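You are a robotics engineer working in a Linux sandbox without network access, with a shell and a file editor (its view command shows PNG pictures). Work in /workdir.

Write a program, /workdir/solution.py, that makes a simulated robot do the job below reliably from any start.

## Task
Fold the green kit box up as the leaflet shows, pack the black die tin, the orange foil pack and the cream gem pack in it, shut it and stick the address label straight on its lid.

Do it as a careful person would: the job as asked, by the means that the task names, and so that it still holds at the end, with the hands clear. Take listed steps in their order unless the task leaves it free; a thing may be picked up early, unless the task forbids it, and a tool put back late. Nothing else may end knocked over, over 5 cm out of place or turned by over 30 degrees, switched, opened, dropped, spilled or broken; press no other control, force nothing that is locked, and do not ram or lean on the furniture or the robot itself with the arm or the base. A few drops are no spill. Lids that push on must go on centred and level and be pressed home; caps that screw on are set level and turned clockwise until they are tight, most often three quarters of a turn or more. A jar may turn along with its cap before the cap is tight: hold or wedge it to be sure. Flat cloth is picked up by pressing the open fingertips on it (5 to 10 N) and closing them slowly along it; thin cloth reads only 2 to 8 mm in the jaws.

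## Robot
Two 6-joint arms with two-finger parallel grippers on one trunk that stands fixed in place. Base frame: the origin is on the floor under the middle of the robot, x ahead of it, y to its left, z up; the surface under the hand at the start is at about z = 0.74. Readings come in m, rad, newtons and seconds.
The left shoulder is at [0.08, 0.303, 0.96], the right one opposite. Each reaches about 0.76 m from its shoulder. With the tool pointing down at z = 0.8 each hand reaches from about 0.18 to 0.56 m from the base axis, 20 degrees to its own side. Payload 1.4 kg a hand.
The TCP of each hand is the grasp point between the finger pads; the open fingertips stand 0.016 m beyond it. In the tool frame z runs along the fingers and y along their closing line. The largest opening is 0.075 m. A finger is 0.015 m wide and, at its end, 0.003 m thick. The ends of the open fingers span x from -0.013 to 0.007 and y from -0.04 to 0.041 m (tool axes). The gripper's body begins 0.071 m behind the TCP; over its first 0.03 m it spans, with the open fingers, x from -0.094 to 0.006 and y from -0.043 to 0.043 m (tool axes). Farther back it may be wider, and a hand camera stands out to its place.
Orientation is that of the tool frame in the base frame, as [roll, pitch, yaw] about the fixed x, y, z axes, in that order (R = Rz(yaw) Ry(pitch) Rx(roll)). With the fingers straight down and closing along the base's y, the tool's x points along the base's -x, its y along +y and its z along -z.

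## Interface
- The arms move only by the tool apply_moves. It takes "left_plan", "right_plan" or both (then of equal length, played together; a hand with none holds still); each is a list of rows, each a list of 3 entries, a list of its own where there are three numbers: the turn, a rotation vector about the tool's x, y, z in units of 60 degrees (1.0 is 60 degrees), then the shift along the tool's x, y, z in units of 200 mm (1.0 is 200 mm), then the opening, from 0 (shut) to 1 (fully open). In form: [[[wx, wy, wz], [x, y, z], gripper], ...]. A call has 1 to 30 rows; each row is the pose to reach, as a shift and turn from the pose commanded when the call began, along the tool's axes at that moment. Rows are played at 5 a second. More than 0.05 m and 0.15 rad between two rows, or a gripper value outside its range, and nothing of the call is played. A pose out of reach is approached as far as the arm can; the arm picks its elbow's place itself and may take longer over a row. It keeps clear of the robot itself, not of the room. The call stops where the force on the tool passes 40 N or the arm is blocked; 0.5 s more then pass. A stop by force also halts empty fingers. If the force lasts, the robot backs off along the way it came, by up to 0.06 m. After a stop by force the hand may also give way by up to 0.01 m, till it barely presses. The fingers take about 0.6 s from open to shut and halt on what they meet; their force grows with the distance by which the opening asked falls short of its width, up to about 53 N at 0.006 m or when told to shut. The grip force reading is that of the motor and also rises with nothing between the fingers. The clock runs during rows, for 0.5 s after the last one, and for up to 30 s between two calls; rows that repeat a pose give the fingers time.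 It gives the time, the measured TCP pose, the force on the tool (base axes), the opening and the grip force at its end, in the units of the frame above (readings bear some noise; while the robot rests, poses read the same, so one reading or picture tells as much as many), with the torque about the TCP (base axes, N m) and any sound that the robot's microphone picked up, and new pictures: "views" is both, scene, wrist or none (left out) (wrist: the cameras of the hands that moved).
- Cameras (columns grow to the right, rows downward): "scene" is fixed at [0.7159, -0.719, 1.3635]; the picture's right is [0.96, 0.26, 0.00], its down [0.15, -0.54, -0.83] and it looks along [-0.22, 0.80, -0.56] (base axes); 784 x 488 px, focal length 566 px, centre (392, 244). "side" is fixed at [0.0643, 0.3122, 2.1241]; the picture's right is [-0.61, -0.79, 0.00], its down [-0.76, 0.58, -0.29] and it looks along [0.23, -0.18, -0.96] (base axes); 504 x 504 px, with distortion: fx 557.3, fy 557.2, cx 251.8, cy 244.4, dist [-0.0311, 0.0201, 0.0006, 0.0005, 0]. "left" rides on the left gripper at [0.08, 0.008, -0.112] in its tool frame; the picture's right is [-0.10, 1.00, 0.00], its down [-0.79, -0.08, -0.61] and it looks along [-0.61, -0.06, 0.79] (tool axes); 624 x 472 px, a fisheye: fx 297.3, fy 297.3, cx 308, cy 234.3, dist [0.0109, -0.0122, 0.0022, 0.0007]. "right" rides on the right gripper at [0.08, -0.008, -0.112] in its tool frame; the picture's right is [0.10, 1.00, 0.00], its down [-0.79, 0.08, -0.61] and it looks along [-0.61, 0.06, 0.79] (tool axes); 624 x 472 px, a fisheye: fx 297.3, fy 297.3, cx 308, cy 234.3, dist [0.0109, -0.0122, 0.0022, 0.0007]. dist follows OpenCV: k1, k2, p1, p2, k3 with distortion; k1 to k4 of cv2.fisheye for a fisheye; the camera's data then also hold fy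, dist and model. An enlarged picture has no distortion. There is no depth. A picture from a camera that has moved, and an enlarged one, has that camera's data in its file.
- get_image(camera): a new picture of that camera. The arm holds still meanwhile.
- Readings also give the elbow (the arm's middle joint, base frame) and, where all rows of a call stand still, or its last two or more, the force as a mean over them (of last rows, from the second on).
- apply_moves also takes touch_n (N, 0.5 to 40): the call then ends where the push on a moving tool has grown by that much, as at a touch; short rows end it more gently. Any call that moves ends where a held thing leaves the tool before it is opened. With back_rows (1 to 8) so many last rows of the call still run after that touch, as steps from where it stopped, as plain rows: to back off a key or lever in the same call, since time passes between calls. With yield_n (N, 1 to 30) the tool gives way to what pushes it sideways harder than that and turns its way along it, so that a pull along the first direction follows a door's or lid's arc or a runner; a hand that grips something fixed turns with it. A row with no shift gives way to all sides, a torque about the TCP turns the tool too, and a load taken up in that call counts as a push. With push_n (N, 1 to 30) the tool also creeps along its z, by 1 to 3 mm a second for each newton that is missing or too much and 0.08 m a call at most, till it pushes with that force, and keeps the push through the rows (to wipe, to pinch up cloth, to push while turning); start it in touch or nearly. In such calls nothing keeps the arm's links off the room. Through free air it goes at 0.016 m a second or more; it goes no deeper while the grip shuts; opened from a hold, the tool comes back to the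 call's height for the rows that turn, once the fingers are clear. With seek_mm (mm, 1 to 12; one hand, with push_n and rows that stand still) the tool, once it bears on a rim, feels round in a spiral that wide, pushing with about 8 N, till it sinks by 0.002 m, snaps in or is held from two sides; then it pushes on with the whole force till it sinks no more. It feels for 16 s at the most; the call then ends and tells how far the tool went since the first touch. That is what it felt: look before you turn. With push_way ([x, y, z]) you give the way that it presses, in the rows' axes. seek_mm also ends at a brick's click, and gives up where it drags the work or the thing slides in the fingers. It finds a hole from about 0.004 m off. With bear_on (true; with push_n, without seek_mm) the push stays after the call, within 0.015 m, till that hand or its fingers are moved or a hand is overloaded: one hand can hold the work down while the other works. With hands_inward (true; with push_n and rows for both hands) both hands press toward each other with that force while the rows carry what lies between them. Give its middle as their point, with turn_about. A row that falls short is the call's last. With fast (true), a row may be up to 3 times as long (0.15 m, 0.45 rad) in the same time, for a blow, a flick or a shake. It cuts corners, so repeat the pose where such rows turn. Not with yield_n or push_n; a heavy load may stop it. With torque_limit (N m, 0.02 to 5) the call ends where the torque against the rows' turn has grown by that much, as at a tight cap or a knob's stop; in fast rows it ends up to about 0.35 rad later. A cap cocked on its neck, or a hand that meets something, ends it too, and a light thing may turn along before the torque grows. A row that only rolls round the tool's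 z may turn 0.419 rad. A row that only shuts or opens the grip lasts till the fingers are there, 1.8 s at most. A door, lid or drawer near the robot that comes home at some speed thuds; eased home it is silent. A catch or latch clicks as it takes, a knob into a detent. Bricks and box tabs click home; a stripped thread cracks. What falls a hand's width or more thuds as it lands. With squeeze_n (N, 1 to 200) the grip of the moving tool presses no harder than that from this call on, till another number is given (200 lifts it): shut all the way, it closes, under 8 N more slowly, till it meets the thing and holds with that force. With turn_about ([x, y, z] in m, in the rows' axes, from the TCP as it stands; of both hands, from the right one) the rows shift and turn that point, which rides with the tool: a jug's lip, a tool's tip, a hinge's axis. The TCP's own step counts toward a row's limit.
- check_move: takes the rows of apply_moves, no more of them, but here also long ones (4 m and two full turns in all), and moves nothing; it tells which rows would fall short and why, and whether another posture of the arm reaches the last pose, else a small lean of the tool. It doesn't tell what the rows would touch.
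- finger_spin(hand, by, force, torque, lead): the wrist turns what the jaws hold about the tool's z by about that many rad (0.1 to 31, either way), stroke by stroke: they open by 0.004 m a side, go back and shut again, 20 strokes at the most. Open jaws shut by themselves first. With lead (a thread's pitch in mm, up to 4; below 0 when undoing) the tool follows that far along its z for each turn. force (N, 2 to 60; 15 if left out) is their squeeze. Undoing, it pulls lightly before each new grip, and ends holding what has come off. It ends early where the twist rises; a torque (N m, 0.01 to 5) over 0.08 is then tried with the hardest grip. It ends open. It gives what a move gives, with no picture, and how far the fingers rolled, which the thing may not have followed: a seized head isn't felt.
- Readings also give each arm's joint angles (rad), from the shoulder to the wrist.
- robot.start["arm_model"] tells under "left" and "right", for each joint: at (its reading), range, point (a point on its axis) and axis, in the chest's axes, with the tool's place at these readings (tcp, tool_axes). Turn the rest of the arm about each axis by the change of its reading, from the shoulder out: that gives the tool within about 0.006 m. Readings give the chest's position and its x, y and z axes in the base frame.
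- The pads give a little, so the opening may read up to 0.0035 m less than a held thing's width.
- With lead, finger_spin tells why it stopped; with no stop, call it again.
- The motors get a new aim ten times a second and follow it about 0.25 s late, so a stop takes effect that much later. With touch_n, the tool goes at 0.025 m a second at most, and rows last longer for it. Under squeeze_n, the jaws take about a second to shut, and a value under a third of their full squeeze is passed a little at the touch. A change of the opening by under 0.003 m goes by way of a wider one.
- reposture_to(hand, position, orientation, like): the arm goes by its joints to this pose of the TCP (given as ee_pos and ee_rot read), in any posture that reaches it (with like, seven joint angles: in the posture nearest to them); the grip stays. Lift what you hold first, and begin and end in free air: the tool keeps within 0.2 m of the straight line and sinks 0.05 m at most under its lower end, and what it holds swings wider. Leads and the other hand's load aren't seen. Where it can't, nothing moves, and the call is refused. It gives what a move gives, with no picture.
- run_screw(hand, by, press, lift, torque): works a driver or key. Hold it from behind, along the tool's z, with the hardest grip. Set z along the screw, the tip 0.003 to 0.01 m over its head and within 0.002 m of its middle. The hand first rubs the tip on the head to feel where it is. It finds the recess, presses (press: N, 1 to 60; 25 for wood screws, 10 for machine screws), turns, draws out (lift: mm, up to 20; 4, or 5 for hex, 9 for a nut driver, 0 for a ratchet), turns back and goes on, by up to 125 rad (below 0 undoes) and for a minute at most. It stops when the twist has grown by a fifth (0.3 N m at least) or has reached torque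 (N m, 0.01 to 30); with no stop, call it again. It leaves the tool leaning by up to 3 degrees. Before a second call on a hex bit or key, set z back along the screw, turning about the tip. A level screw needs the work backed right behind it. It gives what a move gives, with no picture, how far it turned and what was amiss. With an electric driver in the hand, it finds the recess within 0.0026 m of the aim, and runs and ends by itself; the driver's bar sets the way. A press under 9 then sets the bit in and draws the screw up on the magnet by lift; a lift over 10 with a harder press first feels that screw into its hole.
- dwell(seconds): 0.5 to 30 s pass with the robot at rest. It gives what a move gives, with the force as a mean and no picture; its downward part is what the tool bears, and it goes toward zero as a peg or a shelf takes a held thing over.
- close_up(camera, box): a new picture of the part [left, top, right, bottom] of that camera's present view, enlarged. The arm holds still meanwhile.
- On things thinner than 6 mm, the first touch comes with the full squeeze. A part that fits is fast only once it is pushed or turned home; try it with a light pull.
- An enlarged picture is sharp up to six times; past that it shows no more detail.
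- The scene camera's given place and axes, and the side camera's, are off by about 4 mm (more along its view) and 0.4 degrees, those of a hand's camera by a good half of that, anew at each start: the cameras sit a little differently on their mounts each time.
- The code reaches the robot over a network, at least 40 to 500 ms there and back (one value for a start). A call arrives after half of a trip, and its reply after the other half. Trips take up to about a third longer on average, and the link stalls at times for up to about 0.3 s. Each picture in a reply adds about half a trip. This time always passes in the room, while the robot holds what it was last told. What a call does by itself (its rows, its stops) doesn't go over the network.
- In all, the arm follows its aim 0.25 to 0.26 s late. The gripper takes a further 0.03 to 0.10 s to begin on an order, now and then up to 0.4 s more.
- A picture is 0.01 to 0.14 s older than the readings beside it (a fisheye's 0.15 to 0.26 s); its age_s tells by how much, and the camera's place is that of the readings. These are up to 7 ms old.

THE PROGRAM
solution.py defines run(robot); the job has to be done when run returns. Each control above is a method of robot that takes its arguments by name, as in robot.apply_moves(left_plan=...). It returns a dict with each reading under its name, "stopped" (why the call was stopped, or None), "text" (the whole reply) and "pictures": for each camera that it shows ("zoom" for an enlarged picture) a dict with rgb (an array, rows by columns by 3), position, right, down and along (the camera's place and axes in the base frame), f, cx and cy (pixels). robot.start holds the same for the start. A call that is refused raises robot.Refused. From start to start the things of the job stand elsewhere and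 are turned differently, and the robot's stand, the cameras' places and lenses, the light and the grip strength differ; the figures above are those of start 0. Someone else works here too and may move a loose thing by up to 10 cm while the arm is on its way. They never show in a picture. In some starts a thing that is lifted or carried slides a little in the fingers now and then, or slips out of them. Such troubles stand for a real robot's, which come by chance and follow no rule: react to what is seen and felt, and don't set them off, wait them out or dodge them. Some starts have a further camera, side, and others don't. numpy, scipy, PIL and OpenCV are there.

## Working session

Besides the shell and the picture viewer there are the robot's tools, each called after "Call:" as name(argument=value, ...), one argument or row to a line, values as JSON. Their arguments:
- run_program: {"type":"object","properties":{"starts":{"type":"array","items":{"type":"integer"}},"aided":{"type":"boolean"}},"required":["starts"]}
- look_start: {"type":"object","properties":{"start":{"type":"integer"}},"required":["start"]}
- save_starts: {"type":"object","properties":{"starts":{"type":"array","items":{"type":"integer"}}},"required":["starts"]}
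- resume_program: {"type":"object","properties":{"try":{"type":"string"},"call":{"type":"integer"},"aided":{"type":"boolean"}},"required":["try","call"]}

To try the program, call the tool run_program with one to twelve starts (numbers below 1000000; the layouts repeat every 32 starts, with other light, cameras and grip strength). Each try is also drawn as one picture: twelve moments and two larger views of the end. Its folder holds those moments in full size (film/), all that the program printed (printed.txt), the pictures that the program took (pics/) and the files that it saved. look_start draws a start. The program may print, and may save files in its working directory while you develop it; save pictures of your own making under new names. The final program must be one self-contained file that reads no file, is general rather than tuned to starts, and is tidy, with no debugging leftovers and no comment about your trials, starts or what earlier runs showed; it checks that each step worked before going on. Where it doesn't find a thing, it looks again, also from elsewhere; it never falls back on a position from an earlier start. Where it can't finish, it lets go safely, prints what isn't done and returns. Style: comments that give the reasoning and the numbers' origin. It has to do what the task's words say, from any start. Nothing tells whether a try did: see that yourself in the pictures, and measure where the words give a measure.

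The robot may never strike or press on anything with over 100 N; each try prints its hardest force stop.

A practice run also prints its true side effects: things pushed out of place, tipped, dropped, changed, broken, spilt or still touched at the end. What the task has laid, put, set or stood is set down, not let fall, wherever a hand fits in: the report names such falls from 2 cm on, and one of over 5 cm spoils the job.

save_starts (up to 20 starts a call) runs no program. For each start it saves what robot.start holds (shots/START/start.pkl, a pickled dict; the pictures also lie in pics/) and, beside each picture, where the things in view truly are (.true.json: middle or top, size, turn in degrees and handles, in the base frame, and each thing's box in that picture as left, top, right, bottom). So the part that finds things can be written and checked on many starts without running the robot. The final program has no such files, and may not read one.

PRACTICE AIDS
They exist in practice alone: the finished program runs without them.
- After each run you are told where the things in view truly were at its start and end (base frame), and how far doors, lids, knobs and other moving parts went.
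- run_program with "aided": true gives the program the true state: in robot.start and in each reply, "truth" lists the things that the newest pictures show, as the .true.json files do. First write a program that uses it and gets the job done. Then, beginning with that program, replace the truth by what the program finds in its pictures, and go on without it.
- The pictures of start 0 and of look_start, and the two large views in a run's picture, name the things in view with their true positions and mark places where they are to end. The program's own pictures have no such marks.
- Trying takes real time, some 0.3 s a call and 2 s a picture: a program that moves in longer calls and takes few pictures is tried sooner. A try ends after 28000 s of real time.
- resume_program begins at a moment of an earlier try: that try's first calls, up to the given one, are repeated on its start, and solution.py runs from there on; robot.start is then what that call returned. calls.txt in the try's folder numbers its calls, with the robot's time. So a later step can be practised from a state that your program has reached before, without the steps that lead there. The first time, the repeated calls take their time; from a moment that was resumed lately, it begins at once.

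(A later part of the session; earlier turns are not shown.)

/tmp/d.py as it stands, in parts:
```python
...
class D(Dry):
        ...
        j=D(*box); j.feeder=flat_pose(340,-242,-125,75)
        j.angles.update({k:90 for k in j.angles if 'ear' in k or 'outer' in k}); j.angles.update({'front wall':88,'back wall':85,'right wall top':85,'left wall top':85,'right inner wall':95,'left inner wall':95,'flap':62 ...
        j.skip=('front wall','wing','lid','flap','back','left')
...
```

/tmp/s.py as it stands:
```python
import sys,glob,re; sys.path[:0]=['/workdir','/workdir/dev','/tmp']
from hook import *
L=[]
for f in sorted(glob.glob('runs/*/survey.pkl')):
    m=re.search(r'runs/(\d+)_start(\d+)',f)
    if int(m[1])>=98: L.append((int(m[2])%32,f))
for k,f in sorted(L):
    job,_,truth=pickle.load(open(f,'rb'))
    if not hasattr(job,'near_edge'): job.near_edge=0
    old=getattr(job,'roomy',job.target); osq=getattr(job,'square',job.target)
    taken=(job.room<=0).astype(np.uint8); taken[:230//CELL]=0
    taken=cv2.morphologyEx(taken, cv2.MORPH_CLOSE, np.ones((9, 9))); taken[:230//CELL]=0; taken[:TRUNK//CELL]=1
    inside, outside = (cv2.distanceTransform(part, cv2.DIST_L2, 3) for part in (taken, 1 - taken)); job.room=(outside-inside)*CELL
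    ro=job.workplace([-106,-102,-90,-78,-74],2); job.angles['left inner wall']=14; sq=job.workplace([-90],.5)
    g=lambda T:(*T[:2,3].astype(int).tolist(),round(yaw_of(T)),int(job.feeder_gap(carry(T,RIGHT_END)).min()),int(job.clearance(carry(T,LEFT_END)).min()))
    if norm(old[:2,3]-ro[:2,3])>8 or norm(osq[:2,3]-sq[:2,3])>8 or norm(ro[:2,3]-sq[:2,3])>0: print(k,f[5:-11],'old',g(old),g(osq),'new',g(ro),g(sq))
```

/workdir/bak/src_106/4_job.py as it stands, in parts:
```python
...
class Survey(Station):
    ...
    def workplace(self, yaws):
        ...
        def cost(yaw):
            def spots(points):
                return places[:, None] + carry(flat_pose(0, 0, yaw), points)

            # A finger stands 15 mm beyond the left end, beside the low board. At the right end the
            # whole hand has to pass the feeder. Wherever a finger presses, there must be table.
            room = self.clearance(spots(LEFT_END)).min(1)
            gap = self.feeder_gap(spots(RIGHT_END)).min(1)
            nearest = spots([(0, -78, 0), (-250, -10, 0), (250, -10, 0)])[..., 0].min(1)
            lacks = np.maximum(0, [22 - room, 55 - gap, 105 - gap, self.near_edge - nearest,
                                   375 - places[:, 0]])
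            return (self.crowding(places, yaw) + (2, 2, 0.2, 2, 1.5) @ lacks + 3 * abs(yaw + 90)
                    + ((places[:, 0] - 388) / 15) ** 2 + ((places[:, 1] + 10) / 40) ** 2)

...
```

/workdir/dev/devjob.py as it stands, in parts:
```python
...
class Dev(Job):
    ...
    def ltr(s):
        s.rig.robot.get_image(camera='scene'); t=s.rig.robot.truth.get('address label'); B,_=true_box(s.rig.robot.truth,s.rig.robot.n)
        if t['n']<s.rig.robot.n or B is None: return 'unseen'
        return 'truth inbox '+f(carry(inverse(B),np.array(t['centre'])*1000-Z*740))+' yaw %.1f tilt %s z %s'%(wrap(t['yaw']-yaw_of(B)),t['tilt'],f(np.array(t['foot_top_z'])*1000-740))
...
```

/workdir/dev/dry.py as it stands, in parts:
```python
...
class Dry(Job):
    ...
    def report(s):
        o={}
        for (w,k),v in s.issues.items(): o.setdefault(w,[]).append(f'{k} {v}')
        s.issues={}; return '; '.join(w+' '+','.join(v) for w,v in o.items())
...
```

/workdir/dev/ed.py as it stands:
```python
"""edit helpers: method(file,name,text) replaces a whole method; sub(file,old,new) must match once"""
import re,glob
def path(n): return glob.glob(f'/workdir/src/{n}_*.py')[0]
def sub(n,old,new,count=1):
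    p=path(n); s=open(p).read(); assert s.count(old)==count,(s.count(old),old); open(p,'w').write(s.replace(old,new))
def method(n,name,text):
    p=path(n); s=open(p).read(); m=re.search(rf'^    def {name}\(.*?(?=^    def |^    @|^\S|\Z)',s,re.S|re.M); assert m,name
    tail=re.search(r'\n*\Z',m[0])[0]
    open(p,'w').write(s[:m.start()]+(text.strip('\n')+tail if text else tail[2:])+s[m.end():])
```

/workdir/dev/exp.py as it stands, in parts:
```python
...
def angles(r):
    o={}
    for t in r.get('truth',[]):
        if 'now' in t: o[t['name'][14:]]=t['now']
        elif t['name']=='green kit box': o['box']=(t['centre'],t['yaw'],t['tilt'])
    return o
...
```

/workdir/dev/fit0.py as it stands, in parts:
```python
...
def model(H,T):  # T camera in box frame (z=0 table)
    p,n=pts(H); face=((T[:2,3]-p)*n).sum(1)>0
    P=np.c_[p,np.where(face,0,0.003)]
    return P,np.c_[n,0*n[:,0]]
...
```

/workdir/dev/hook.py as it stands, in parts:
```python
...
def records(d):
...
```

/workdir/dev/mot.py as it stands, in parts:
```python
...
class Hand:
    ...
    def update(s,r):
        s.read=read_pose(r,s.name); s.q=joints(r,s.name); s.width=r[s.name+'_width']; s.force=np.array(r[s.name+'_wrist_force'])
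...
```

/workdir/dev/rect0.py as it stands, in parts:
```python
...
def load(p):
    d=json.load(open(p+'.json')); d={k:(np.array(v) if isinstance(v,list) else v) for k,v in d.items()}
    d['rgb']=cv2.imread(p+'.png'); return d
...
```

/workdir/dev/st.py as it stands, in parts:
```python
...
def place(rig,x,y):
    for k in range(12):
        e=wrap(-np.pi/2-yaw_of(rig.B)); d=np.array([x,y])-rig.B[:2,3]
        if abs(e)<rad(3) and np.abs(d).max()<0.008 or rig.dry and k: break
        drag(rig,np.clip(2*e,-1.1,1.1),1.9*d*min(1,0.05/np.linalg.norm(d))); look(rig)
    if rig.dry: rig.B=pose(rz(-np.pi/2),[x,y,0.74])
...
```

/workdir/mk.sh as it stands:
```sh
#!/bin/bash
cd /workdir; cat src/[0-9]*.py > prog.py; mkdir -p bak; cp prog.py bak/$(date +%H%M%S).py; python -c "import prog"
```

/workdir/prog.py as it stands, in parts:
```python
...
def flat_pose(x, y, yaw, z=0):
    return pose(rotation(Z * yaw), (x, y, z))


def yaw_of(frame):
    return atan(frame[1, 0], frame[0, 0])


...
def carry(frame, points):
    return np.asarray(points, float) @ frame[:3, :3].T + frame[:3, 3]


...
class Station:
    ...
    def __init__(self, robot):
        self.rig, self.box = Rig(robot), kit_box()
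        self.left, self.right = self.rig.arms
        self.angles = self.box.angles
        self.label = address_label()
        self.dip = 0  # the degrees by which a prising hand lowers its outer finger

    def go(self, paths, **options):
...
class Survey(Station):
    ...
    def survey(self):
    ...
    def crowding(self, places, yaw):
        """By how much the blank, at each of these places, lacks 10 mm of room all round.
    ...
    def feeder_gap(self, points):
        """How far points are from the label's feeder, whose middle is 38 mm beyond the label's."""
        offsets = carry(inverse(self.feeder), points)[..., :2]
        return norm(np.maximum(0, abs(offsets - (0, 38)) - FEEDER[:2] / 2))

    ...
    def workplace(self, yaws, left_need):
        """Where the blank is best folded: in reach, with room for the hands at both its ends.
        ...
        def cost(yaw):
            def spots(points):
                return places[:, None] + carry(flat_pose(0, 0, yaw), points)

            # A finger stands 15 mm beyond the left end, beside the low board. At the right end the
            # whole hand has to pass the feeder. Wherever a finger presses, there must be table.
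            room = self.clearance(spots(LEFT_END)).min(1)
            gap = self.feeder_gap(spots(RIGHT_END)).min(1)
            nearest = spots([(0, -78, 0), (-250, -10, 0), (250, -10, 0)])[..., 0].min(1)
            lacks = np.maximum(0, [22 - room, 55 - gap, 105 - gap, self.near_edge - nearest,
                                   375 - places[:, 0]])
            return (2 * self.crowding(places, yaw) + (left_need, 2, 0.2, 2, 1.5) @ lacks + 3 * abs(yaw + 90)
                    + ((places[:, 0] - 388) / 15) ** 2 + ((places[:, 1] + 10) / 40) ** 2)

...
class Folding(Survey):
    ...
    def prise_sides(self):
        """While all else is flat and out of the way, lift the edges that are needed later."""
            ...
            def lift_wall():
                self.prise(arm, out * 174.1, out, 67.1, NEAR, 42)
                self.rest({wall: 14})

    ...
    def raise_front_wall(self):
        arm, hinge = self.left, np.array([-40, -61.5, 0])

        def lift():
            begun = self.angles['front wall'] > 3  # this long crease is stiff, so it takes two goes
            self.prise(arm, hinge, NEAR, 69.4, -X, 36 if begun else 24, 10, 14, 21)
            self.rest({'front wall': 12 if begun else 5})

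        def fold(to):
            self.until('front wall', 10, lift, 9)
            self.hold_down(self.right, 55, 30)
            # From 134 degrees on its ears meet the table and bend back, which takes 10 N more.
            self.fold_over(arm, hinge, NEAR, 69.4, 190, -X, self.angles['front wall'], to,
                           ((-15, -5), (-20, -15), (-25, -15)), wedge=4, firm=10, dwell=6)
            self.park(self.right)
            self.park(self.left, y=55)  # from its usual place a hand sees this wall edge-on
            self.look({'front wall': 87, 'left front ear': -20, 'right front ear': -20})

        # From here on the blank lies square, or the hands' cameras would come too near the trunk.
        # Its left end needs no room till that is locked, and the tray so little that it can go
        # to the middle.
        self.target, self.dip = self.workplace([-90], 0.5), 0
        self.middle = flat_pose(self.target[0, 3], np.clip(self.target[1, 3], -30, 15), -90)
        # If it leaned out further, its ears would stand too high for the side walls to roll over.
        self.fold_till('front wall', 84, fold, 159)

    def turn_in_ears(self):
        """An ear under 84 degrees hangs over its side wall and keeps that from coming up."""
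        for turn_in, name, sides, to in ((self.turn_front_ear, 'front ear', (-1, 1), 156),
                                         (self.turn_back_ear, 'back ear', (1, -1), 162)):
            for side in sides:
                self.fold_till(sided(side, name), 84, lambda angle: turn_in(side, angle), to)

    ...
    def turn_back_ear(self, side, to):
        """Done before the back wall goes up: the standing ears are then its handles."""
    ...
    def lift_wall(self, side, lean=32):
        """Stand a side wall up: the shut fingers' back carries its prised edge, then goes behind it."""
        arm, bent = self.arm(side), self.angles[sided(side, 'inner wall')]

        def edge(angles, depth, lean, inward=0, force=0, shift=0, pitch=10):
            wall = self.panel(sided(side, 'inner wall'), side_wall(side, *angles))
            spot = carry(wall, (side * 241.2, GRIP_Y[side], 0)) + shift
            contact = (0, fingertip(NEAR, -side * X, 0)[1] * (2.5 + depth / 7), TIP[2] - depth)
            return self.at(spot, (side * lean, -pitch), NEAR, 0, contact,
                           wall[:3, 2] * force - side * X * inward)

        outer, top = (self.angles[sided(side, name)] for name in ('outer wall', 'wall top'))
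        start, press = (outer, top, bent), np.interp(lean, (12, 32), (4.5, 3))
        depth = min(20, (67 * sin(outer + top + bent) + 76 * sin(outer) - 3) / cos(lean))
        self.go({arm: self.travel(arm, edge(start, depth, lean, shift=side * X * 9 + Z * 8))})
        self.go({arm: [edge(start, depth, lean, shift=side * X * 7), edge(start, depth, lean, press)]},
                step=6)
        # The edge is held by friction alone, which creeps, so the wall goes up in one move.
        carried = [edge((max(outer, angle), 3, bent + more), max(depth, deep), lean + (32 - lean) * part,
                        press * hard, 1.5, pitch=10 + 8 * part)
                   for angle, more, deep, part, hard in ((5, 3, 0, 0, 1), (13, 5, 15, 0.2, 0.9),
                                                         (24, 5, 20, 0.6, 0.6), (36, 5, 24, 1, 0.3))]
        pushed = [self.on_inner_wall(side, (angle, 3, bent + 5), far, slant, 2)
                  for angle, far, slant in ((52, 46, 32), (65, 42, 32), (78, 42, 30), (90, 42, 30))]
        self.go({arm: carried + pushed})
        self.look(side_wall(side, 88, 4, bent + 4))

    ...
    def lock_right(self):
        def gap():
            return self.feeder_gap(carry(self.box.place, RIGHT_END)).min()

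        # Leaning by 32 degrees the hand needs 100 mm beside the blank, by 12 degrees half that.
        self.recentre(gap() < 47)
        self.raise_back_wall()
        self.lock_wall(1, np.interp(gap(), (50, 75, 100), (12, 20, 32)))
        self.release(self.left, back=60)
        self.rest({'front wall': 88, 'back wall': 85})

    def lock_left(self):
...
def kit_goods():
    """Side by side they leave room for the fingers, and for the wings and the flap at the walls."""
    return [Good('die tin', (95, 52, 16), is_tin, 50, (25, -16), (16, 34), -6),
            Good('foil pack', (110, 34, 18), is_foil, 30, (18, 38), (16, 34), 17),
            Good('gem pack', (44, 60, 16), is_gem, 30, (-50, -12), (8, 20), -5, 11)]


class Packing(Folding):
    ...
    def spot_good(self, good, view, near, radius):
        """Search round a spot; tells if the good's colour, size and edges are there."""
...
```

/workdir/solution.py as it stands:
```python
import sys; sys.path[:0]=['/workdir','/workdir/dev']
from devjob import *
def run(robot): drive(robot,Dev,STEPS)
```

```bash
cd /workdir; sed -i "s/^    taken=(job.room<=0)/    if np.ndim(old)==1: old=osq=flat_pose(*old[:2],-90)\n    taken=(job.room<=0)/" /tmp/s.py; python /tmp/s.py
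```

```text
2 099_start34 old (375, -60, -90, 72, 31) (375, -60, -90, 72, 31) new (375, -60, -90, 72, 31) (375, -40, -90, 87, 20)
2 100_start66 old (375, -60, -90, 72, 31) (375, -60, -90, 72, 31) new (375, -60, -90, 72, 31) (375, -40, -90, 87, 20)
3 099_start3 old (375, -20, -90, 63, 22) (375, -20, -90, 63, 22) new (365, -25, -90, 58, 22) (365, -25, -90, 58, 22)
3 100_start67 old (375, -20, -90, 67, 22) (375, -20, -90, 67, 22) new (365, -25, -90, 62, 22) (365, -25, -90, 62, 22)
3 106_start35 old (375, -25, -90, 62, 24) (375, -25, -90, 62, 24) new (365, -25, -90, 62, 22) (365, -25, -90, 62, 22)
4 099_start36 old (380, -65, -90, 106, 31) (380, -65, -90, 106, 31) new (380, -65, -90, 106, 31) (380, -40, -90, 131, 22)
4 100_start68 old (385, -60, -90, 113, 25) (385, -60, -90, 113, 25) new (385, -60, -90, 113, 25) (380, -40, -90, 133, 21)
7 098_start39 old (380, 95, -90, 58, 27) (380, 95, -90, 58, 27) new (380, 95, -90, 58, 27) (380, 115, -90, 78, 22)
7 106_start71 old (385, 90, -90, 55, 25) (385, 90, -90, 55, 25) new (385, 90, -90, 55, 25) (375, 120, -90, 83, 22)
9 098_start41 old (420, 55, -90, 53, 14) (420, 55, -90, 53, 14) new (415, 50, -90, 48, 14) (415, 60, -90, 58, 9)
9 100_start73 old (415, 55, -90, 53, 14) (415, 55, -90, 53, 14) new (415, 55, -90, 53, 14) (410, 60, -90, 58, 9)
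9 101_start105 old (415, 85, -102, 76, 49) (420, 50, -90, 48, 10) new (415, 85, -102, 76, 49) (415, 60, -90, 58, 3)
9 101_start73 old (420, 60, -90, 54, 14) (420, 60, -90, 54, 14) new (415, 55, -90, 49, 14) (410, 60, -90, 54, 9)
9 104_start9 old (415, 80, -102, 71, 49) (390, 40, -90, 38, 15) new (415, 80, -102, 71, 49) (415, 60, -90, 58, 3)
18 099_start18 old (380, 15, -90, 17, 15) (380, 15, -90, 17, 15) new (375, 60, -74, 56, 45) (380, 60, -90, 55, -24)
18 100_start18 old (375, 60, -74, 56, 43) (380, 15, -90, 17, 15) new (375, 60, -74, 56, 43) (380, 60, -90, 55, -24)
18 104_start50 old (375, 60, -74, 56, 42) (380, 15, -90, 17, 15) new (375, 60, -74, 56, 42) (380, 60, -90, 55, -25)
18 106_start82 old (375, 65, -74, 57, 41) (380, 20, -90, 18, 11) new (375, 65, -74, 57, 41) (385, 60, -90, 51, -25)
26 104_start26 old (410, 60, -90, 52, 21) (410, 60, -90, 52, 21) new (410, 60, -90, 52, 21) (400, 60, -90, 55, 16)
26 104_start58 old (410, 60, -90, 52, 21) (410, 60, -90, 52, 21) new (410, 60, -90, 52, 21) (400, 60, -90, 55, 16)
27 104_start27 old (385, 30, -90, 10, 14) (385, 30, -90, 10, 14) new (365, 20, -106, 48, 26) (380, 75, -90, 47, -30)
27 104_start59 old (385, 20, -90, 4, 22) (385, 20, -90, 4, 22) new (365, 20, -106, 48, 26) (375, 75, -90, 50, -34)
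27 106_start123 old (365, 20, -106, 48, 20) (405, 120, -90, 92, -68) new (365, 20, -106, 48, 20) (375, 70, -90, 46, -31)
27 106_start91 old (365, 20, -106, 48, 26) (390, 20, -90, 2, 22) new (365, 20, -106, 48, 26) (380, 75, -90, 47, -33)
29 106_start61 old (375, 25, -90, 57, 42) (375, 25, -90, 57, 42) new (365, 30, -90, 62, 38) (365, 30, -90, 62, 38)
31 106_start63 old (390, -85, -90, 72, 19) (390, -85, -90, 72, 19) new (385, -90, -90, 68, 22) (375, -85, -90, 75, 20)
```

```bash
cd /workdir; cat > /tmp/e.py <<'E'
import sys; sys.path[:0]=['/workdir/dev']
from ed import *
sub(4,"return (2 * self.crowding(places, yaw) +","return (self.crowding(places, yaw) +")
sub(5,'''        # From here on the blank lies square, or the hands' cameras would come too near the trunk.
        # Its left end needs no room till that is locked, and the tray so little that it can go
        # to the middle.
        self.target, self.dip = self.workplace([-90], 0.5), 0
        self.middle =''','''        # From here on the blank has to lie square, or the hands' cameras would come too near the
        # trunk. To make up for that, its left end needs no room now till it is locked.
        if abs(yaw_of(self.target) + 90) > 1:
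            self.target = self.workplace([-90], 0.5)
        # The tray needs so little room that it can go to the middle.
        self.middle =''')
sub(5,'''        # If it leaned out further, its ears''','''        self.dip = 0
        # If it leaned out further, its ears''')
E
python /tmp/e.py; ./mk.sh; sed -i 's/sq=job.workplace(\[-90\],.5)/sq=job.workplace([-90],.5) if abs(yaw_of(ro)+90)>1 else ro/' /tmp/s.py; python /tmp/s.py; cat > /tmp/d5.py <<'E'
import sys; sys.path[:0]=['/workdir','/workdir/dev','/tmp']
from d import *
for box,F in (((380,75,-90),flat_pose(424,-272,-115,75)),((372,70,-92),flat_pose(424,-272,-115,75)),((380,60,-90),flat_pose(382,-333,-58,75))):
    j=D(*box); j.feeder=F; j.angles.update({'right inner wall':14,'left inner wall':14,'front wall':88,'right back ear':12})
    j.turn_back_ear(1,162); print(box,j.report())
    j=D(*box); j.feeder=F; j.angles.update({'right inner wall':14})
    j.lift_wall(1,12); print('   lift',j.report())
E
python /tmp/d5.py
```

```text
9 101_start105 old (415, 85, -102, 76, 49) (420, 50, -90, 48, 10) new (415, 85, -102, 76, 49) (415, 60, -90, 58, 3)
9 104_start9 old (415, 80, -102, 71, 49) (390, 40, -90, 38, 15) new (415, 80, -102, 71, 49) (415, 60, -90, 58, 3)
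18 099_start18 old (380, 15, -90, 17, 15) (380, 15, -90, 17, 15) new (375, 60, -74, 56, 45) (380, 60, -90, 55, -24)
18 100_start18 old (375, 60, -74, 56, 43) (380, 15, -90, 17, 15) new (375, 60, -74, 56, 43) (380, 60, -90, 55, -24)
18 104_start50 old (375, 60, -74, 56, 42) (380, 15, -90, 17, 15) new (375, 60, -74, 56, 42) (380, 60, -90, 55, -25)
18 106_start82 old (375, 65, -74, 57, 41) (380, 20, -90, 18, 11) new (375, 65, -74, 57, 41) (375, 65, -90, 54, -25)
27 104_start27 old (385, 30, -90, 10, 14) (385, 30, -90, 10, 14) new (365, 20, -106, 48, 26) (380, 75, -90, 47, -30)
27 104_start59 old (385, 20, -90, 4, 22) (385, 20, -90, 4, 22) new (365, 20, -106, 48, 26) (375, 75, -90, 50, -34)
27 106_start123 old (365, 20, -106, 48, 20) (405, 120, -90, 92, -68) new (365, 20, -106, 48, 20) (375, 75, -90, 50, -35)
27 106_start91 old (365, 20, -106, 48, 26) (390, 20, -90, 2, 22) new (365, 20, -106, 48, 26) (380, 75, -90, 47, -33)
(380, 75, -90) 
   lift lift_wall:14 FEED 1,LAB 6; lift_wall:15 FEED 0,LAB 6
(372, 70, -92) 
   lift lift_wall:14 FEED 6,LAB 4; lift_wall:15 FEED 1,LAB 1
(380, 60, -90) 
   lift lift_wall:14 FEED 4; lift_wall:15 FEED 0
```

```bash
cd /workdir; grep -h "address label middle" /dev/null; cat > /tmp/d5.py <<'E'
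import sys; sys.path[:0]=['/workdir','/workdir/dev','/tmp']
from d import *
import re
def lab(run):
    job,_,truth=pickle.load(open(f'runs/{run}/survey.pkl','rb')); t=truth.get('address label')
    return flat_pose(t['centre'][0]*1000,t['centre'][1]*1000,t['yaw'],75) if t else job.feeder, job.feeder
for run,boxes in (('106_start91',((380,75,-90),(368,75,-93),(368,85,-93))),('106_start82',((380,60,-90),(368,62,-93),(368,62,-76))),('104_start26',((410,60,-90),(398,60,-93))),('106_start71',((385,90,-90),(373,90,-93)))):
  F,E=lab(run)
  for box in boxes:
    o=[]
    for lean in (12,9,6):
        j=D(*box); j.feeder=F; j.angles.update({'right inner wall':14})
        j.lift_wall(1,lean); o.append(f'{lean}: '+re.sub('lift_wall','',j.report()))
    print(run,box,int(j.feeder_gap(carry(j.box.place,RIGHT_END)).min()),' | '.join(o))
E
python /tmp/d5.py; for r in 106_start82 104_start50 104_start26 104_start58 106_start71 104_start9 106_start91; do echo $r; grep -B1 -A4 -m1 "lift_wall R" runs/$r/log.txt | cut -c1-150; done
```

```text
106_start91 (380, 75, -90) 39 12: :14 FEED 1,LAB 6; :15 FEED 0,LAB 6 | 9: :14 FEED 4,LAB 10; :15 FEED 0,LAB 10 | 6: :14 FEED 7,LAB 13; :15 FEED 1,LAB 13
106_start91 (368, 75, -93) 39 12: :14 FEED 10,LAB 7; :15 FEED 3,LAB 5 | 9: :14 FEED 13,LAB 10; :15 FEED 5,LAB 8 | 6: :14 LAB 14; :15 FEED 8,LAB 12
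106_start91 (368, 85, -93) 48 12: :14 FEED 11,LAB 14; :15 FEED 5,LAB 13 | 9: :14 FEED 14; :15 FEED 8 | 6: :15 FEED 10
106_start82 (380, 60, -90) 46 12: :14 FEED 4; :15 FEED 0 | 9: :14 FEED 7; :15 FEED 2 | 6: :14 FEED 11; :15 FEED 5
106_start82 (368, 62, -93) 48 12: :14 FEED 10; :15 FEED 3 | 9: :14 FEED 13; :15 FEED 6 | 6: :15 FEED 9
106_start82 (368, 62, -76) 55 12: :14 FEED 5; :15 FEED 1 | 9: :14 FEED 8; :15 FEED 4 | 6: :14 FEED 11; :15 FEED 8
104_start26 (410, 60, -90) 49 12: :14 FEED 7; :15 FEED 1 | 9: :14 FEED 11; :15 FEED 5 | 6: :14 FEED 15; :15 FEED 9
104_start26 (398, 60, -93) 53 12: :14 FEED 10; :15 FEED 3 | 9: :14 FEED 13; :15 FEED 7 | 6: :15 FEED 11
106_start71 (385, 90, -90) 59 12: :14 FEED 7,LAB 12; :15 FEED 6,LAB 10 | 9: :14 FEED 10; :15 FEED 10,LAB 13 | 6: :14 FEED 13; :15 FEED 13
106_start71 (373, 90, -93) 56 12: :14 FEED 6; :15 FEED 6,LAB 11 | 9: :14 FEED 10; :15 FEED 9 | 6: :14 FEED 14; :15 FEED 13
106_start82
  . 268 raise_back_wall R (220,-30,110) e(-0.8,-0.4,-0.5) r0 F(0,1,-3) w0.0
  . 269 lift_wall R (248,-12,25) e(0.8,1.5,1) r1 F(0,-1,3) w0.0
  . 270 lift_wall R (239,-12,17) e(-3.7,-2,0.3) r1 F(4,3,-0) w0.0
  . 271 lift_wall R (85,-12,117) e(-1.2,-1,1.7) r0 F(1,-4,1) w0.0
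 look 275 0.65 595 (366,66,-76) err (-0.5,-2.6,-14) Router 81/82 Rwalltop 13/7 Rinner 23/28
  . 276 roll_wall R (67,12,32) e(4.4,-1.2,0.8) r1 F(1,-3,3) w33.0
104_start50
  . 253 raise_back_wall R (220,-30,110) e(-1.5,-1.1,-2) r0 F(0,1,-1) w0.0
  . 254 lift_wall R (248,-12,25) e(-1,0.6,1.2) r0 F(1,-1,2) w0.0
  . 255 lift_wall R (239,-12,17) e(-2.7,-1.7,1.2) r1 F(4,1,2) w0.0
  . 256 lift_wall R (85,-12,117) e(-0.7,-1.7,0.4) r1 F(2,-3,-0) w0.0
 look 260 0.61 698 (366,59,-75) err (-0.6,-1.1,-16) Rfrontear 84/88 Router 83/83 Rwalltop 5/7 Rinner 29/27
  . 261 roll_wall R (67,12,32) e(2.3,-0.6,0.5) r0 F(1,-1,4) w33.4
104_start26
  . 260 raise_back_wall R (220,-30,110) e(-0.2,-0.7,-0.5) r0 F(-2,2,-1) w0.0
  . 261 lift_wall R (246,-12,33) e(4,0.4,1.5) r0 F(-1,-1,2) w0.0
  . 262 lift_wall R (237,-12,25) e(-4.6,1.4,1.3) r2 F(3,-2,1) w0.0
  . 263 lift_wall R (79,-12,115) e(-2.3,-0.6,0.8) r1 F(4,-4,1) w0.0
 look 267 0.66 737 (416,49,-96) err (0.5,-0.7,9.2) Router 76/77 Rwalltop 17/10 Rinner 38/44
  . 268 roll_wall R (67,12,32) e(2,1,1.1) r0 F(1,-2,4) w34.6
104_start58
  . 245 raise_back_wall R (220,-30,110) e(-2.3,-0.9,-1.2) r1 F(-1,2,-1) w0.0
  . 246 lift_wall R (249,-12,24) e(0.4,-1.1,2.2) r0 F(1,-1,2) w0.0
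  . 247 lift_wall R (240,-12,16) e(-2.5,-1.6,1.3) r1 F(4,-3,2) w0.0
  . 248 lift_wall R (85,-12,117) e(-2.2,1.4,1.9) r1 F(3,-3,1) w0.0
 look 252 0.69 870 (415,62,-94) err (-0.3,-1.0,9.3) Rfrontear 84/88 Router 81/81 Rwalltop 7/8 Rinner 31/29
  . 253 roll_wall R (67,12,32) e(1.8,0.3,0.6) r1 F(1,-2,2) w33.7
106_start71
  . 215 raise_back_wall R (220,-30,110) e(-2.4,-2.1,-1.3) r0 F(2,-1,-2) w0.0
  . 216 lift_wall R (248,-12,25) e(-0.1,-1.3,2) r0 F(1,0,1) w0.0
  . 217 lift_wall R (239,-12,17) e(-4.5,0.7,2.2) r2 F(4,-2,2) w0.0
  . 218 lift_wall R (85,-12,117) e(-4.3,0.5,2.6) r1 F(3,-3,1) w0.0
 look 222 0.68 787 (379,92,-91) err (0.8,-3.3,-1.4) Rfrontear 85/89 Router 82/82 Rwalltop 14/8 Rinner 26/30
  . 223 roll_wall R (67,12,32) e(3.8,0.8,-0.7) r1 F(1,-1,4) w33.5
104_start9
  . 299 raise_back_wall R (220,-30,110) e(-1.2,-2.8,1.4) r1 F(2,-1,-1) w0.0
  . 300 lift_wall R (248,-12,25) e(-1.7,-0.1,0.2) r0 F(-0,-0,2) w0.0
  . 301 lift_wall R (239,-12,17) e(-5,1.3,2.9) r1 F(3,-0,1) w0.0
  . 302 lift_wall R (85,-12,117) e(-3.9,-0.3,1.7) r1 F(6,-3,1) w0.0
 look 306 0.70 790 (412,87,-103) err (1.0,-4.4,-5.8) Rfrontear 85/88 Router 81/81 Rwalltop 10/8 Rinner 28/30
  . 307 roll_wall R (67,12,32) e(3.1,0.9,0.5) r1 F(1,-1,2) w33.7
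106_start91
  STOP lift_wall 1578 Blocked('stopped in row 6 (right hand): the force on the tool passed its limit at 45 N (the readings are from after the stop); t
  . 268 lift_wall R (248,-12,29) e(-6.4,-15,17) r5 F(0,-3,1) w0.0
  . 269 release R (257,-32,85) e(1,2.3,-0.9) r1 F(-1,0,-3) w26.0
 look 275 0.72 782 (391,20,-96) err (-0.8,4.5,-9.1) Router -1/? Rwalltop -0/? Rinner 20/?
  ! 276 ['stopped in row 6 (right hand): the force on the tool passed its limit at 40 N (the readings are from after the stop); the commanded pose is 
  STOP lift_wall 1578 Blocked('stopped in row 6 (right hand): the force on the tool passed its limit at 40 N (the readings are from after the stop); t
```

```bash
cd /workdir; cat > /tmp/e.py <<'E'
import sys; sys.path[:0]=['/workdir/dev']
from ed import *
sub(5,"np.interp(gap(), (50, 75, 100), (12, 20, 32))","np.interp(gap(), (42, 55, 75, 100), (7, 12, 20, 32))")
sub(5,"np.interp(lean, (12, 32), (4.5, 3))","np.interp(lean, (7, 32), (4.9, 3))")
E
python /tmp/e.py; ./mk.sh; python -m pyflakes prog.py; awk 'length>110{print FILENAME": "FNR": "length}' prog.py; cat > /tmp/d6.py <<'E'
import sys; sys.path[:0]=['/workdir','/workdir/dev','/tmp']
from d import *
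job,_,truth=pickle.load(open('runs/106_start91/survey.pkl','rb'))
j=D(365,20,-106); j.feeder=job.feeder; j.room=job.room; j.near_edge=job.near_edge; j.wall=job.wall
def pb(): print('place',j.target[:2,3],yaw_of(j.target)); j.box.place=j.target
j.place_blank=pb
j.prise_sides(); j.raise_front_wall(); j.turn_in_ears(); j.lock_right(); print(j.box.place[:2,3]); j.lock_left(); print(j.box.place[:2,3],j.report())
g=kit_goods()[0]; print(g.grasp)
for r in records('runs/106_start80'):
    if r['tag']=='good' and r['n']==319:
        jj,_,_=pickle.load(open('runs/106_start80/lock_left.pkl','rb')); print(jj.spot_good(g,r['views'][0],r['gplace'][:2,3],120),g.model.place[:3,3])
E
python /tmp/d6.py; cp prog.py solution.py; cp prog.py bak/unaided_107.py
```

```text
place [380.  75.] -90.0
[380.  75.]
[380.  15.] prise:18 shelf r 156; prise:19 shelf r 156; prise:20 shelf r 156; prise:22 shelf r 155; turn_front_ear:15 shelf l 160,shelf r 160; take_ear:7 lean l 6; lift_wall:14 FEED 4,LAB 12; lift_wall:15 FEED 0,LAB 10; squeeze_wall:19 shelf r 158,shelf l 158; lock_wall:15 shelf r 158,shelf l 158; lock_right:9 shelf l 163
None
True [321.9 599.8   9. ]
python3.13: No module named pyflakes
```

Call:
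run_program(
  starts=[155,146,130,131,132,133,134,135,136,137,138,139],
)

```text
start 155: the program ran to its end; ended at 936 s after 575 calls; force stops 2, the hardest at 40 N; side effects: none; picture: runs/107_start155/film.png
truly, at the start (base frame, m): green kit box middle [0.395, 0.016, 0.741], turned -54.0 degrees; black die tin middle [0.398, 0.33, 0.757], turned -179.0 degrees; green kit box inside top [0.399, 0.019, 0.743], turned -54.0 degrees; orange foil pack middle [0.404, 0.425, 0.758], turned 177.0 degrees; cream gem pack middle [0.409, 0.515, 0.757], turned 173.0 degrees; address label middle [0.424, -0.272, 0.815], turned -115.0 degrees; green kit box left inner wall middle [0.272, 0.184, 0.741], turned to 0.0 degrees (shut 90.0, open 0.0); green kit box left wall top middle [0.294, 0.154, 0.741], turned to 0.0 degrees (shut 90.0, open 0.0); green kit box left back ear middle [0.399, 0.171, 0.741], turned to 0.0 degrees (shut 90.0, open 0.0); green kit box left outer wall middle [0.317, 0.123, 0.741], turned to 0.0 degrees (shut 90.0, open 0.0); label feeder middle [0.459, -0.288, 0.777], turned -115.0 degrees; green kit box left lid wing middle [0.482, 0.22, 0.741], turned to 0.0 degrees (shut 90.0, open 0.0); green kit box left front ear middle [0.246, 0.059, 0.741], turned to -0.0 degrees (shut 90.0, open 0.0); kit goods board middle [0.404, 0.425, 0.744], turned 177.0 degrees; green kit box back wall middle [0.473, 0.073, 0.741], turned to -0.0 degrees (shut 90.0, open 0.0); green kit box right front ear middle [0.392, -0.139, 0.741], turned to -0.0 degrees (shut 90.0, open 0.0)
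truly, at the end (base frame, m): green kit box middle [0.375, 0.016, 0.741], turned -89.0 degrees; green kit box inside top [0.379, 0.016, 0.743], turned -89.0 degrees; orange foil pack middle [0.417, -0.006, 0.752], turned 89.0 degrees; cream gem pack middle [0.361, 0.066, 0.751], turned 3.0 degrees; address label middle [0.382, 0.017, 0.81], turned 1.0 degrees; green kit box left wall top middle [0.373, 0.111, 0.811], turned to 89.2 degrees (shut 90.0, open 0.0); green kit box right wall top middle [0.378, -0.079, 0.811], turned to 89.4 degrees (shut 90.0, open 0.0); green kit box left front ear middle [0.338, 0.11, 0.775], turned to 89.5 degrees (shut 90.0, open 0.0); green kit box right front ear middle [0.343, -0.08, 0.775], turned to 89.5 degrees (shut 90.0, open 0.0); green kit box left outer wall middle [0.373, 0.114, 0.776], turned to 89.6 degrees (shut 90.0, open 0.0); green kit box right outer wall middle [0.378, -0.083, 0.776], turned to 89.6 degrees (shut 90.0, open 0.0); green kit box left inner wall middle [0.373, 0.107, 0.777], turned to 90.2 degrees (shut 90.0, open 0.0); green kit box left lid wing middle [0.382, 0.103, 0.782], turned to 89.2 degrees (shut 90.0, open 0.0); green kit box right inner wall middle [0.378, -0.075, 0.777], turned to 90.0 degrees (shut 90.0, open 0.0); green kit box right lid wing middle [0.386, -0.071, 0.782], turned to 89.2 degrees (shut 90.0, open 0.0); green kit box left back ear middle [0.41, 0.112, 0.777], turned to 89.5 degrees (shut 90.0, open 0.0)
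truly, parts that move: green kit box left inner wall turns from 90 (shut) to 0 (open) degrees: 0 at the start, -0.3 to 137.9 on the way, 90.2 at the end; green kit box left wall top turns from 90 (shut) to 0 (open) degrees: 0 at the start, -4.3 to 90 on the way, 89.2 at the end; green kit box left back ear turns from 90 (shut) to 0 (open) degrees: 0 at the start, 0 to 154.9 on the way, 89.5 at the end; green kit box left outer wall turns from 90 (shut) to 0 (open) degrees: 0 at the start, -0.1 to 90.4 on the way, 89.6 at the end; green kit box left lid wing turns from 90 (shut) to 0 (open) degrees: 0 at the start, 0 to 155 on the way, 89.2 at the end; green kit box left front ear turns from 90 (shut) to 0 (open) degrees: -0 at the start, -50.4 to 167.4 on the way, 89.5 at the end; green kit box back wall turns from 90 (shut) to 0 (open) degrees: -0 at the start, -0.2 to 88.8 on the way, 84.4 at the end; green kit box right front ear turns from 90 (shut) to 0 (open) degrees: -0 at the start, -50.4 to 163.4 on the way, 89.5 at the end
Done: find the blank.
Done: turn it to face the robot.
Done: lift the edges of its sides.
Done: raise the front wall.
Done: turn in the ears.
Done: raise the back wall and lock the right side.
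Done: lock the left side.
Done: pack the goods.
Done: fold the flap and the wings.
Done: shut the lid.
Done: stick the label on.
The box is folded, packed, shut and labelled.

start 146: the program ran to its end; ended at 816 s after 556 calls; force stops 0; side effects: none; picture: runs/107_start146/film.png
truly, at the start (base frame, m): green kit box middle [0.41, 0.061, 0.741], turned -141.0 degrees; black die tin middle [0.44, 0.338, 0.757], turned -147.0 degrees; green kit box inside top [0.412, 0.058, 0.743], turned -141.0 degrees; orange foil pack middle [0.394, 0.421, 0.758], turned -151.0 degrees; cream gem pack middle [0.351, 0.5, 0.757], turned -155.0 degrees; address label middle [0.382, -0.333, 0.815], turned -58.0 degrees; label feeder middle [0.414, -0.313, 0.777], turned -58.0 degrees; green kit box right lid wing middle [0.441, -0.159, 0.741], turned to 0.0 degrees (shut 90.0, open 0.0); kit goods board middle [0.394, 0.421, 0.744], turned -151.0 degrees; green kit box right back ear middle [0.373, -0.089, 0.741], turned to 0.0 degrees (shut 90.0, open 0.0); green kit box right inner wall middle [0.247, -0.069, 0.741], turned to 0.0 degrees (shut 90.0, open 0.0); green kit box right wall top middle [0.276, -0.045, 0.741], turned to 0.0 degrees (shut 90.0, open 0.0); green kit box right outer wall middle [0.306, -0.022, 0.741], turned to 0.0 degrees (shut 90.0, open 0.0); green kit box tuck flap middle [0.585, -0.159, 0.741], turned to -0.0 degrees (shut 90.0, open 0.0); green kit box lid middle [0.529, -0.088, 0.741], turned to 0.0 degrees (shut 90.0, open 0.0); blue t-shirt middle [0.709, -0.41, 0.778], its own corners (two of the hem, then the upper outer ends) [[0.755, -0.43, 0.745], [0.689, -0.427, 0.745], [0.619, -0.436, 0.745], [0.78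, -0.374, 0.745]], the middle of its top edge [0.671, -0.418, 0.8], 18% lying open
truly, at the end (base frame, m): green kit box middle [0.392, 0.013, 0.741], turned -89.0 degrees; black die tin middle [0.373, -0.012, 0.751], turned 92.0 degrees; green kit box inside top [0.396, 0.013, 0.743], turned -89.0 degrees; orange foil pack middle [0.429, -0.004, 0.752], turned 91.0 degrees; cream gem pack middle [0.378, 0.067, 0.751], turned 1.0 degrees; address label middle [0.4, 0.014, 0.81], turned 0.0 degrees; green kit box left wall top middle [0.391, 0.108, 0.811], turned to 88.8 degrees (shut 90.0, open 0.0); green kit box right wall top middle [0.393, -0.082, 0.811], turned to 89.6 degrees (shut 90.0, open 0.0); green kit box left front ear middle [0.357, 0.108, 0.775], turned to 89.5 degrees (shut 90.0, open 0.0); green kit box left outer wall middle [0.391, 0.112, 0.776], turned to 89.6 degrees (shut 90.0, open 0.0); green kit box right front ear middle [0.359, -0.082, 0.775], turned to 89.5 degrees (shut 90.0, open 0.0); green kit box right outer wall middle [0.393, -0.085, 0.776], turned to 89.6 degrees (shut 90.0, open 0.0); green kit box left inner wall middle [0.391, 0.105, 0.777], turned to 90.6 degrees (shut 90.0, open 0.0); green kit box left lid wing middle [0.4, 0.101, 0.782], turned to 89.2 degrees (shut 90.0, open 0.0); green kit box right inner wall middle [0.393, -0.078, 0.777], turned to 89.8 degrees (shut 90.0, open 0.0); green kit box right lid wing middle [0.402, -0.073, 0.782], turned to 90.4 degrees (shut 90.0, open 0.0)
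truly, parts that move: green kit box right lid wing turns from 90 (shut) to 0 (open) degrees: 0 at the start, 0 to 159 on the way, 90.4 at the end; green kit box right back ear turns from 90 (shut) to 0 (open) degrees: 0 at the start, 0 to 152.9 on the way, 89.5 at the end; green kit box right inner wall turns from 90 (shut) to 0 (open) degrees: 0 at the start, 0 to 137.4 on the way, 89.8 at the end; green kit box right wall top turns from 90 (shut) to 0 (open) degrees: 0 at the start, -0.8 to 90.6 on the way, 89.6 at the end; green kit box right outer wall turns from 90 (shut) to 0 (open) degrees: 0 at the start, -0.1 to 90.4 on the way, 89.6 at the end; green kit box tuck flap turns from 90 (shut) to 0 (open) degrees: -0 at the start, -0.7 to 119.7 on the way, 81.2 at the end; green kit box lid turns from 90 (shut) to 0 (open) degrees: 0 at the start, -6.8 to 97.8 on the way, 97.8 at the end; green kit box front wall turns from 90 (shut) to 0 (open) degrees: 0 at the start, 0 to 146.2 on the way, 90 at the end
Done: find the blank.
Done: turn it to face the robot.
Done: lift the edges of its sides.
Done: raise the front wall.
Done: turn in the ears.
Done: raise the back wall and lock the right side.
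Done: lock the left side.
Done: pack the goods.
Done: fold the flap and the wings.
Done: shut the lid.
Done: stick the label on.
The box is folded, packed, shut and labelled.

start 130: the program ran to its end; ended at 722 s after 480 calls; force stops 0; side effects: none; picture: runs/107_start130/film.png
truly, at the start (base frame, m): green kit box middle [0.405, -0.104, 0.741], turned -62.0 degrees; black die tin middle [0.471, 0.256, 0.757], turned -145.0 degrees; green kit box inside top [0.408, -0.102, 0.743], turned -62.0 degrees; orange foil pack middle [0.421, 0.337, 0.758], turned -148.0 degrees; cream gem pack middle [0.374, 0.414, 0.757], turned -152.0 degrees; address label middle [0.477, -0.446, 0.815], turned -55.0 degrees; green kit box front wall middle [0.32, -0.149, 0.741], turned to 0.0 degrees (shut 90.0, open 0.0); green kit box left front ear middle [0.263, -0.041, 0.741], turned to -0.0 degrees (shut 90.0, open 0.0); green kit box left outer wall middle [0.342, 0.013, 0.741], turned to 0.0 degrees (shut 90.0, open 0.0); green kit box right front ear middle [0.379, -0.257, 0.741], turned to -0.0 degrees (shut 90.0, open 0.0); green kit box left wall top middle [0.324, 0.046, 0.741], turned to 0.0 degrees (shut 90.0, open 0.0); green kit box right outer wall middle [0.468, -0.221, 0.741], turned to 0.0 degrees (shut 90.0, open 0.0); green kit box left inner wall middle [0.306, 0.079, 0.741], turned to 0.0 degrees (shut 90.0, open 0.0); green kit box back wall middle [0.489, -0.058, 0.741], turned to -0.0 degrees (shut 90.0, open 0.0); green kit box left back ear middle [0.43, 0.049, 0.741], turned to 0.0 degrees (shut 90.0, open 0.0); green kit box right wall top middle [0.486, -0.254, 0.741], turned to 0.0 degrees (shut 90.0, open 0.0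)
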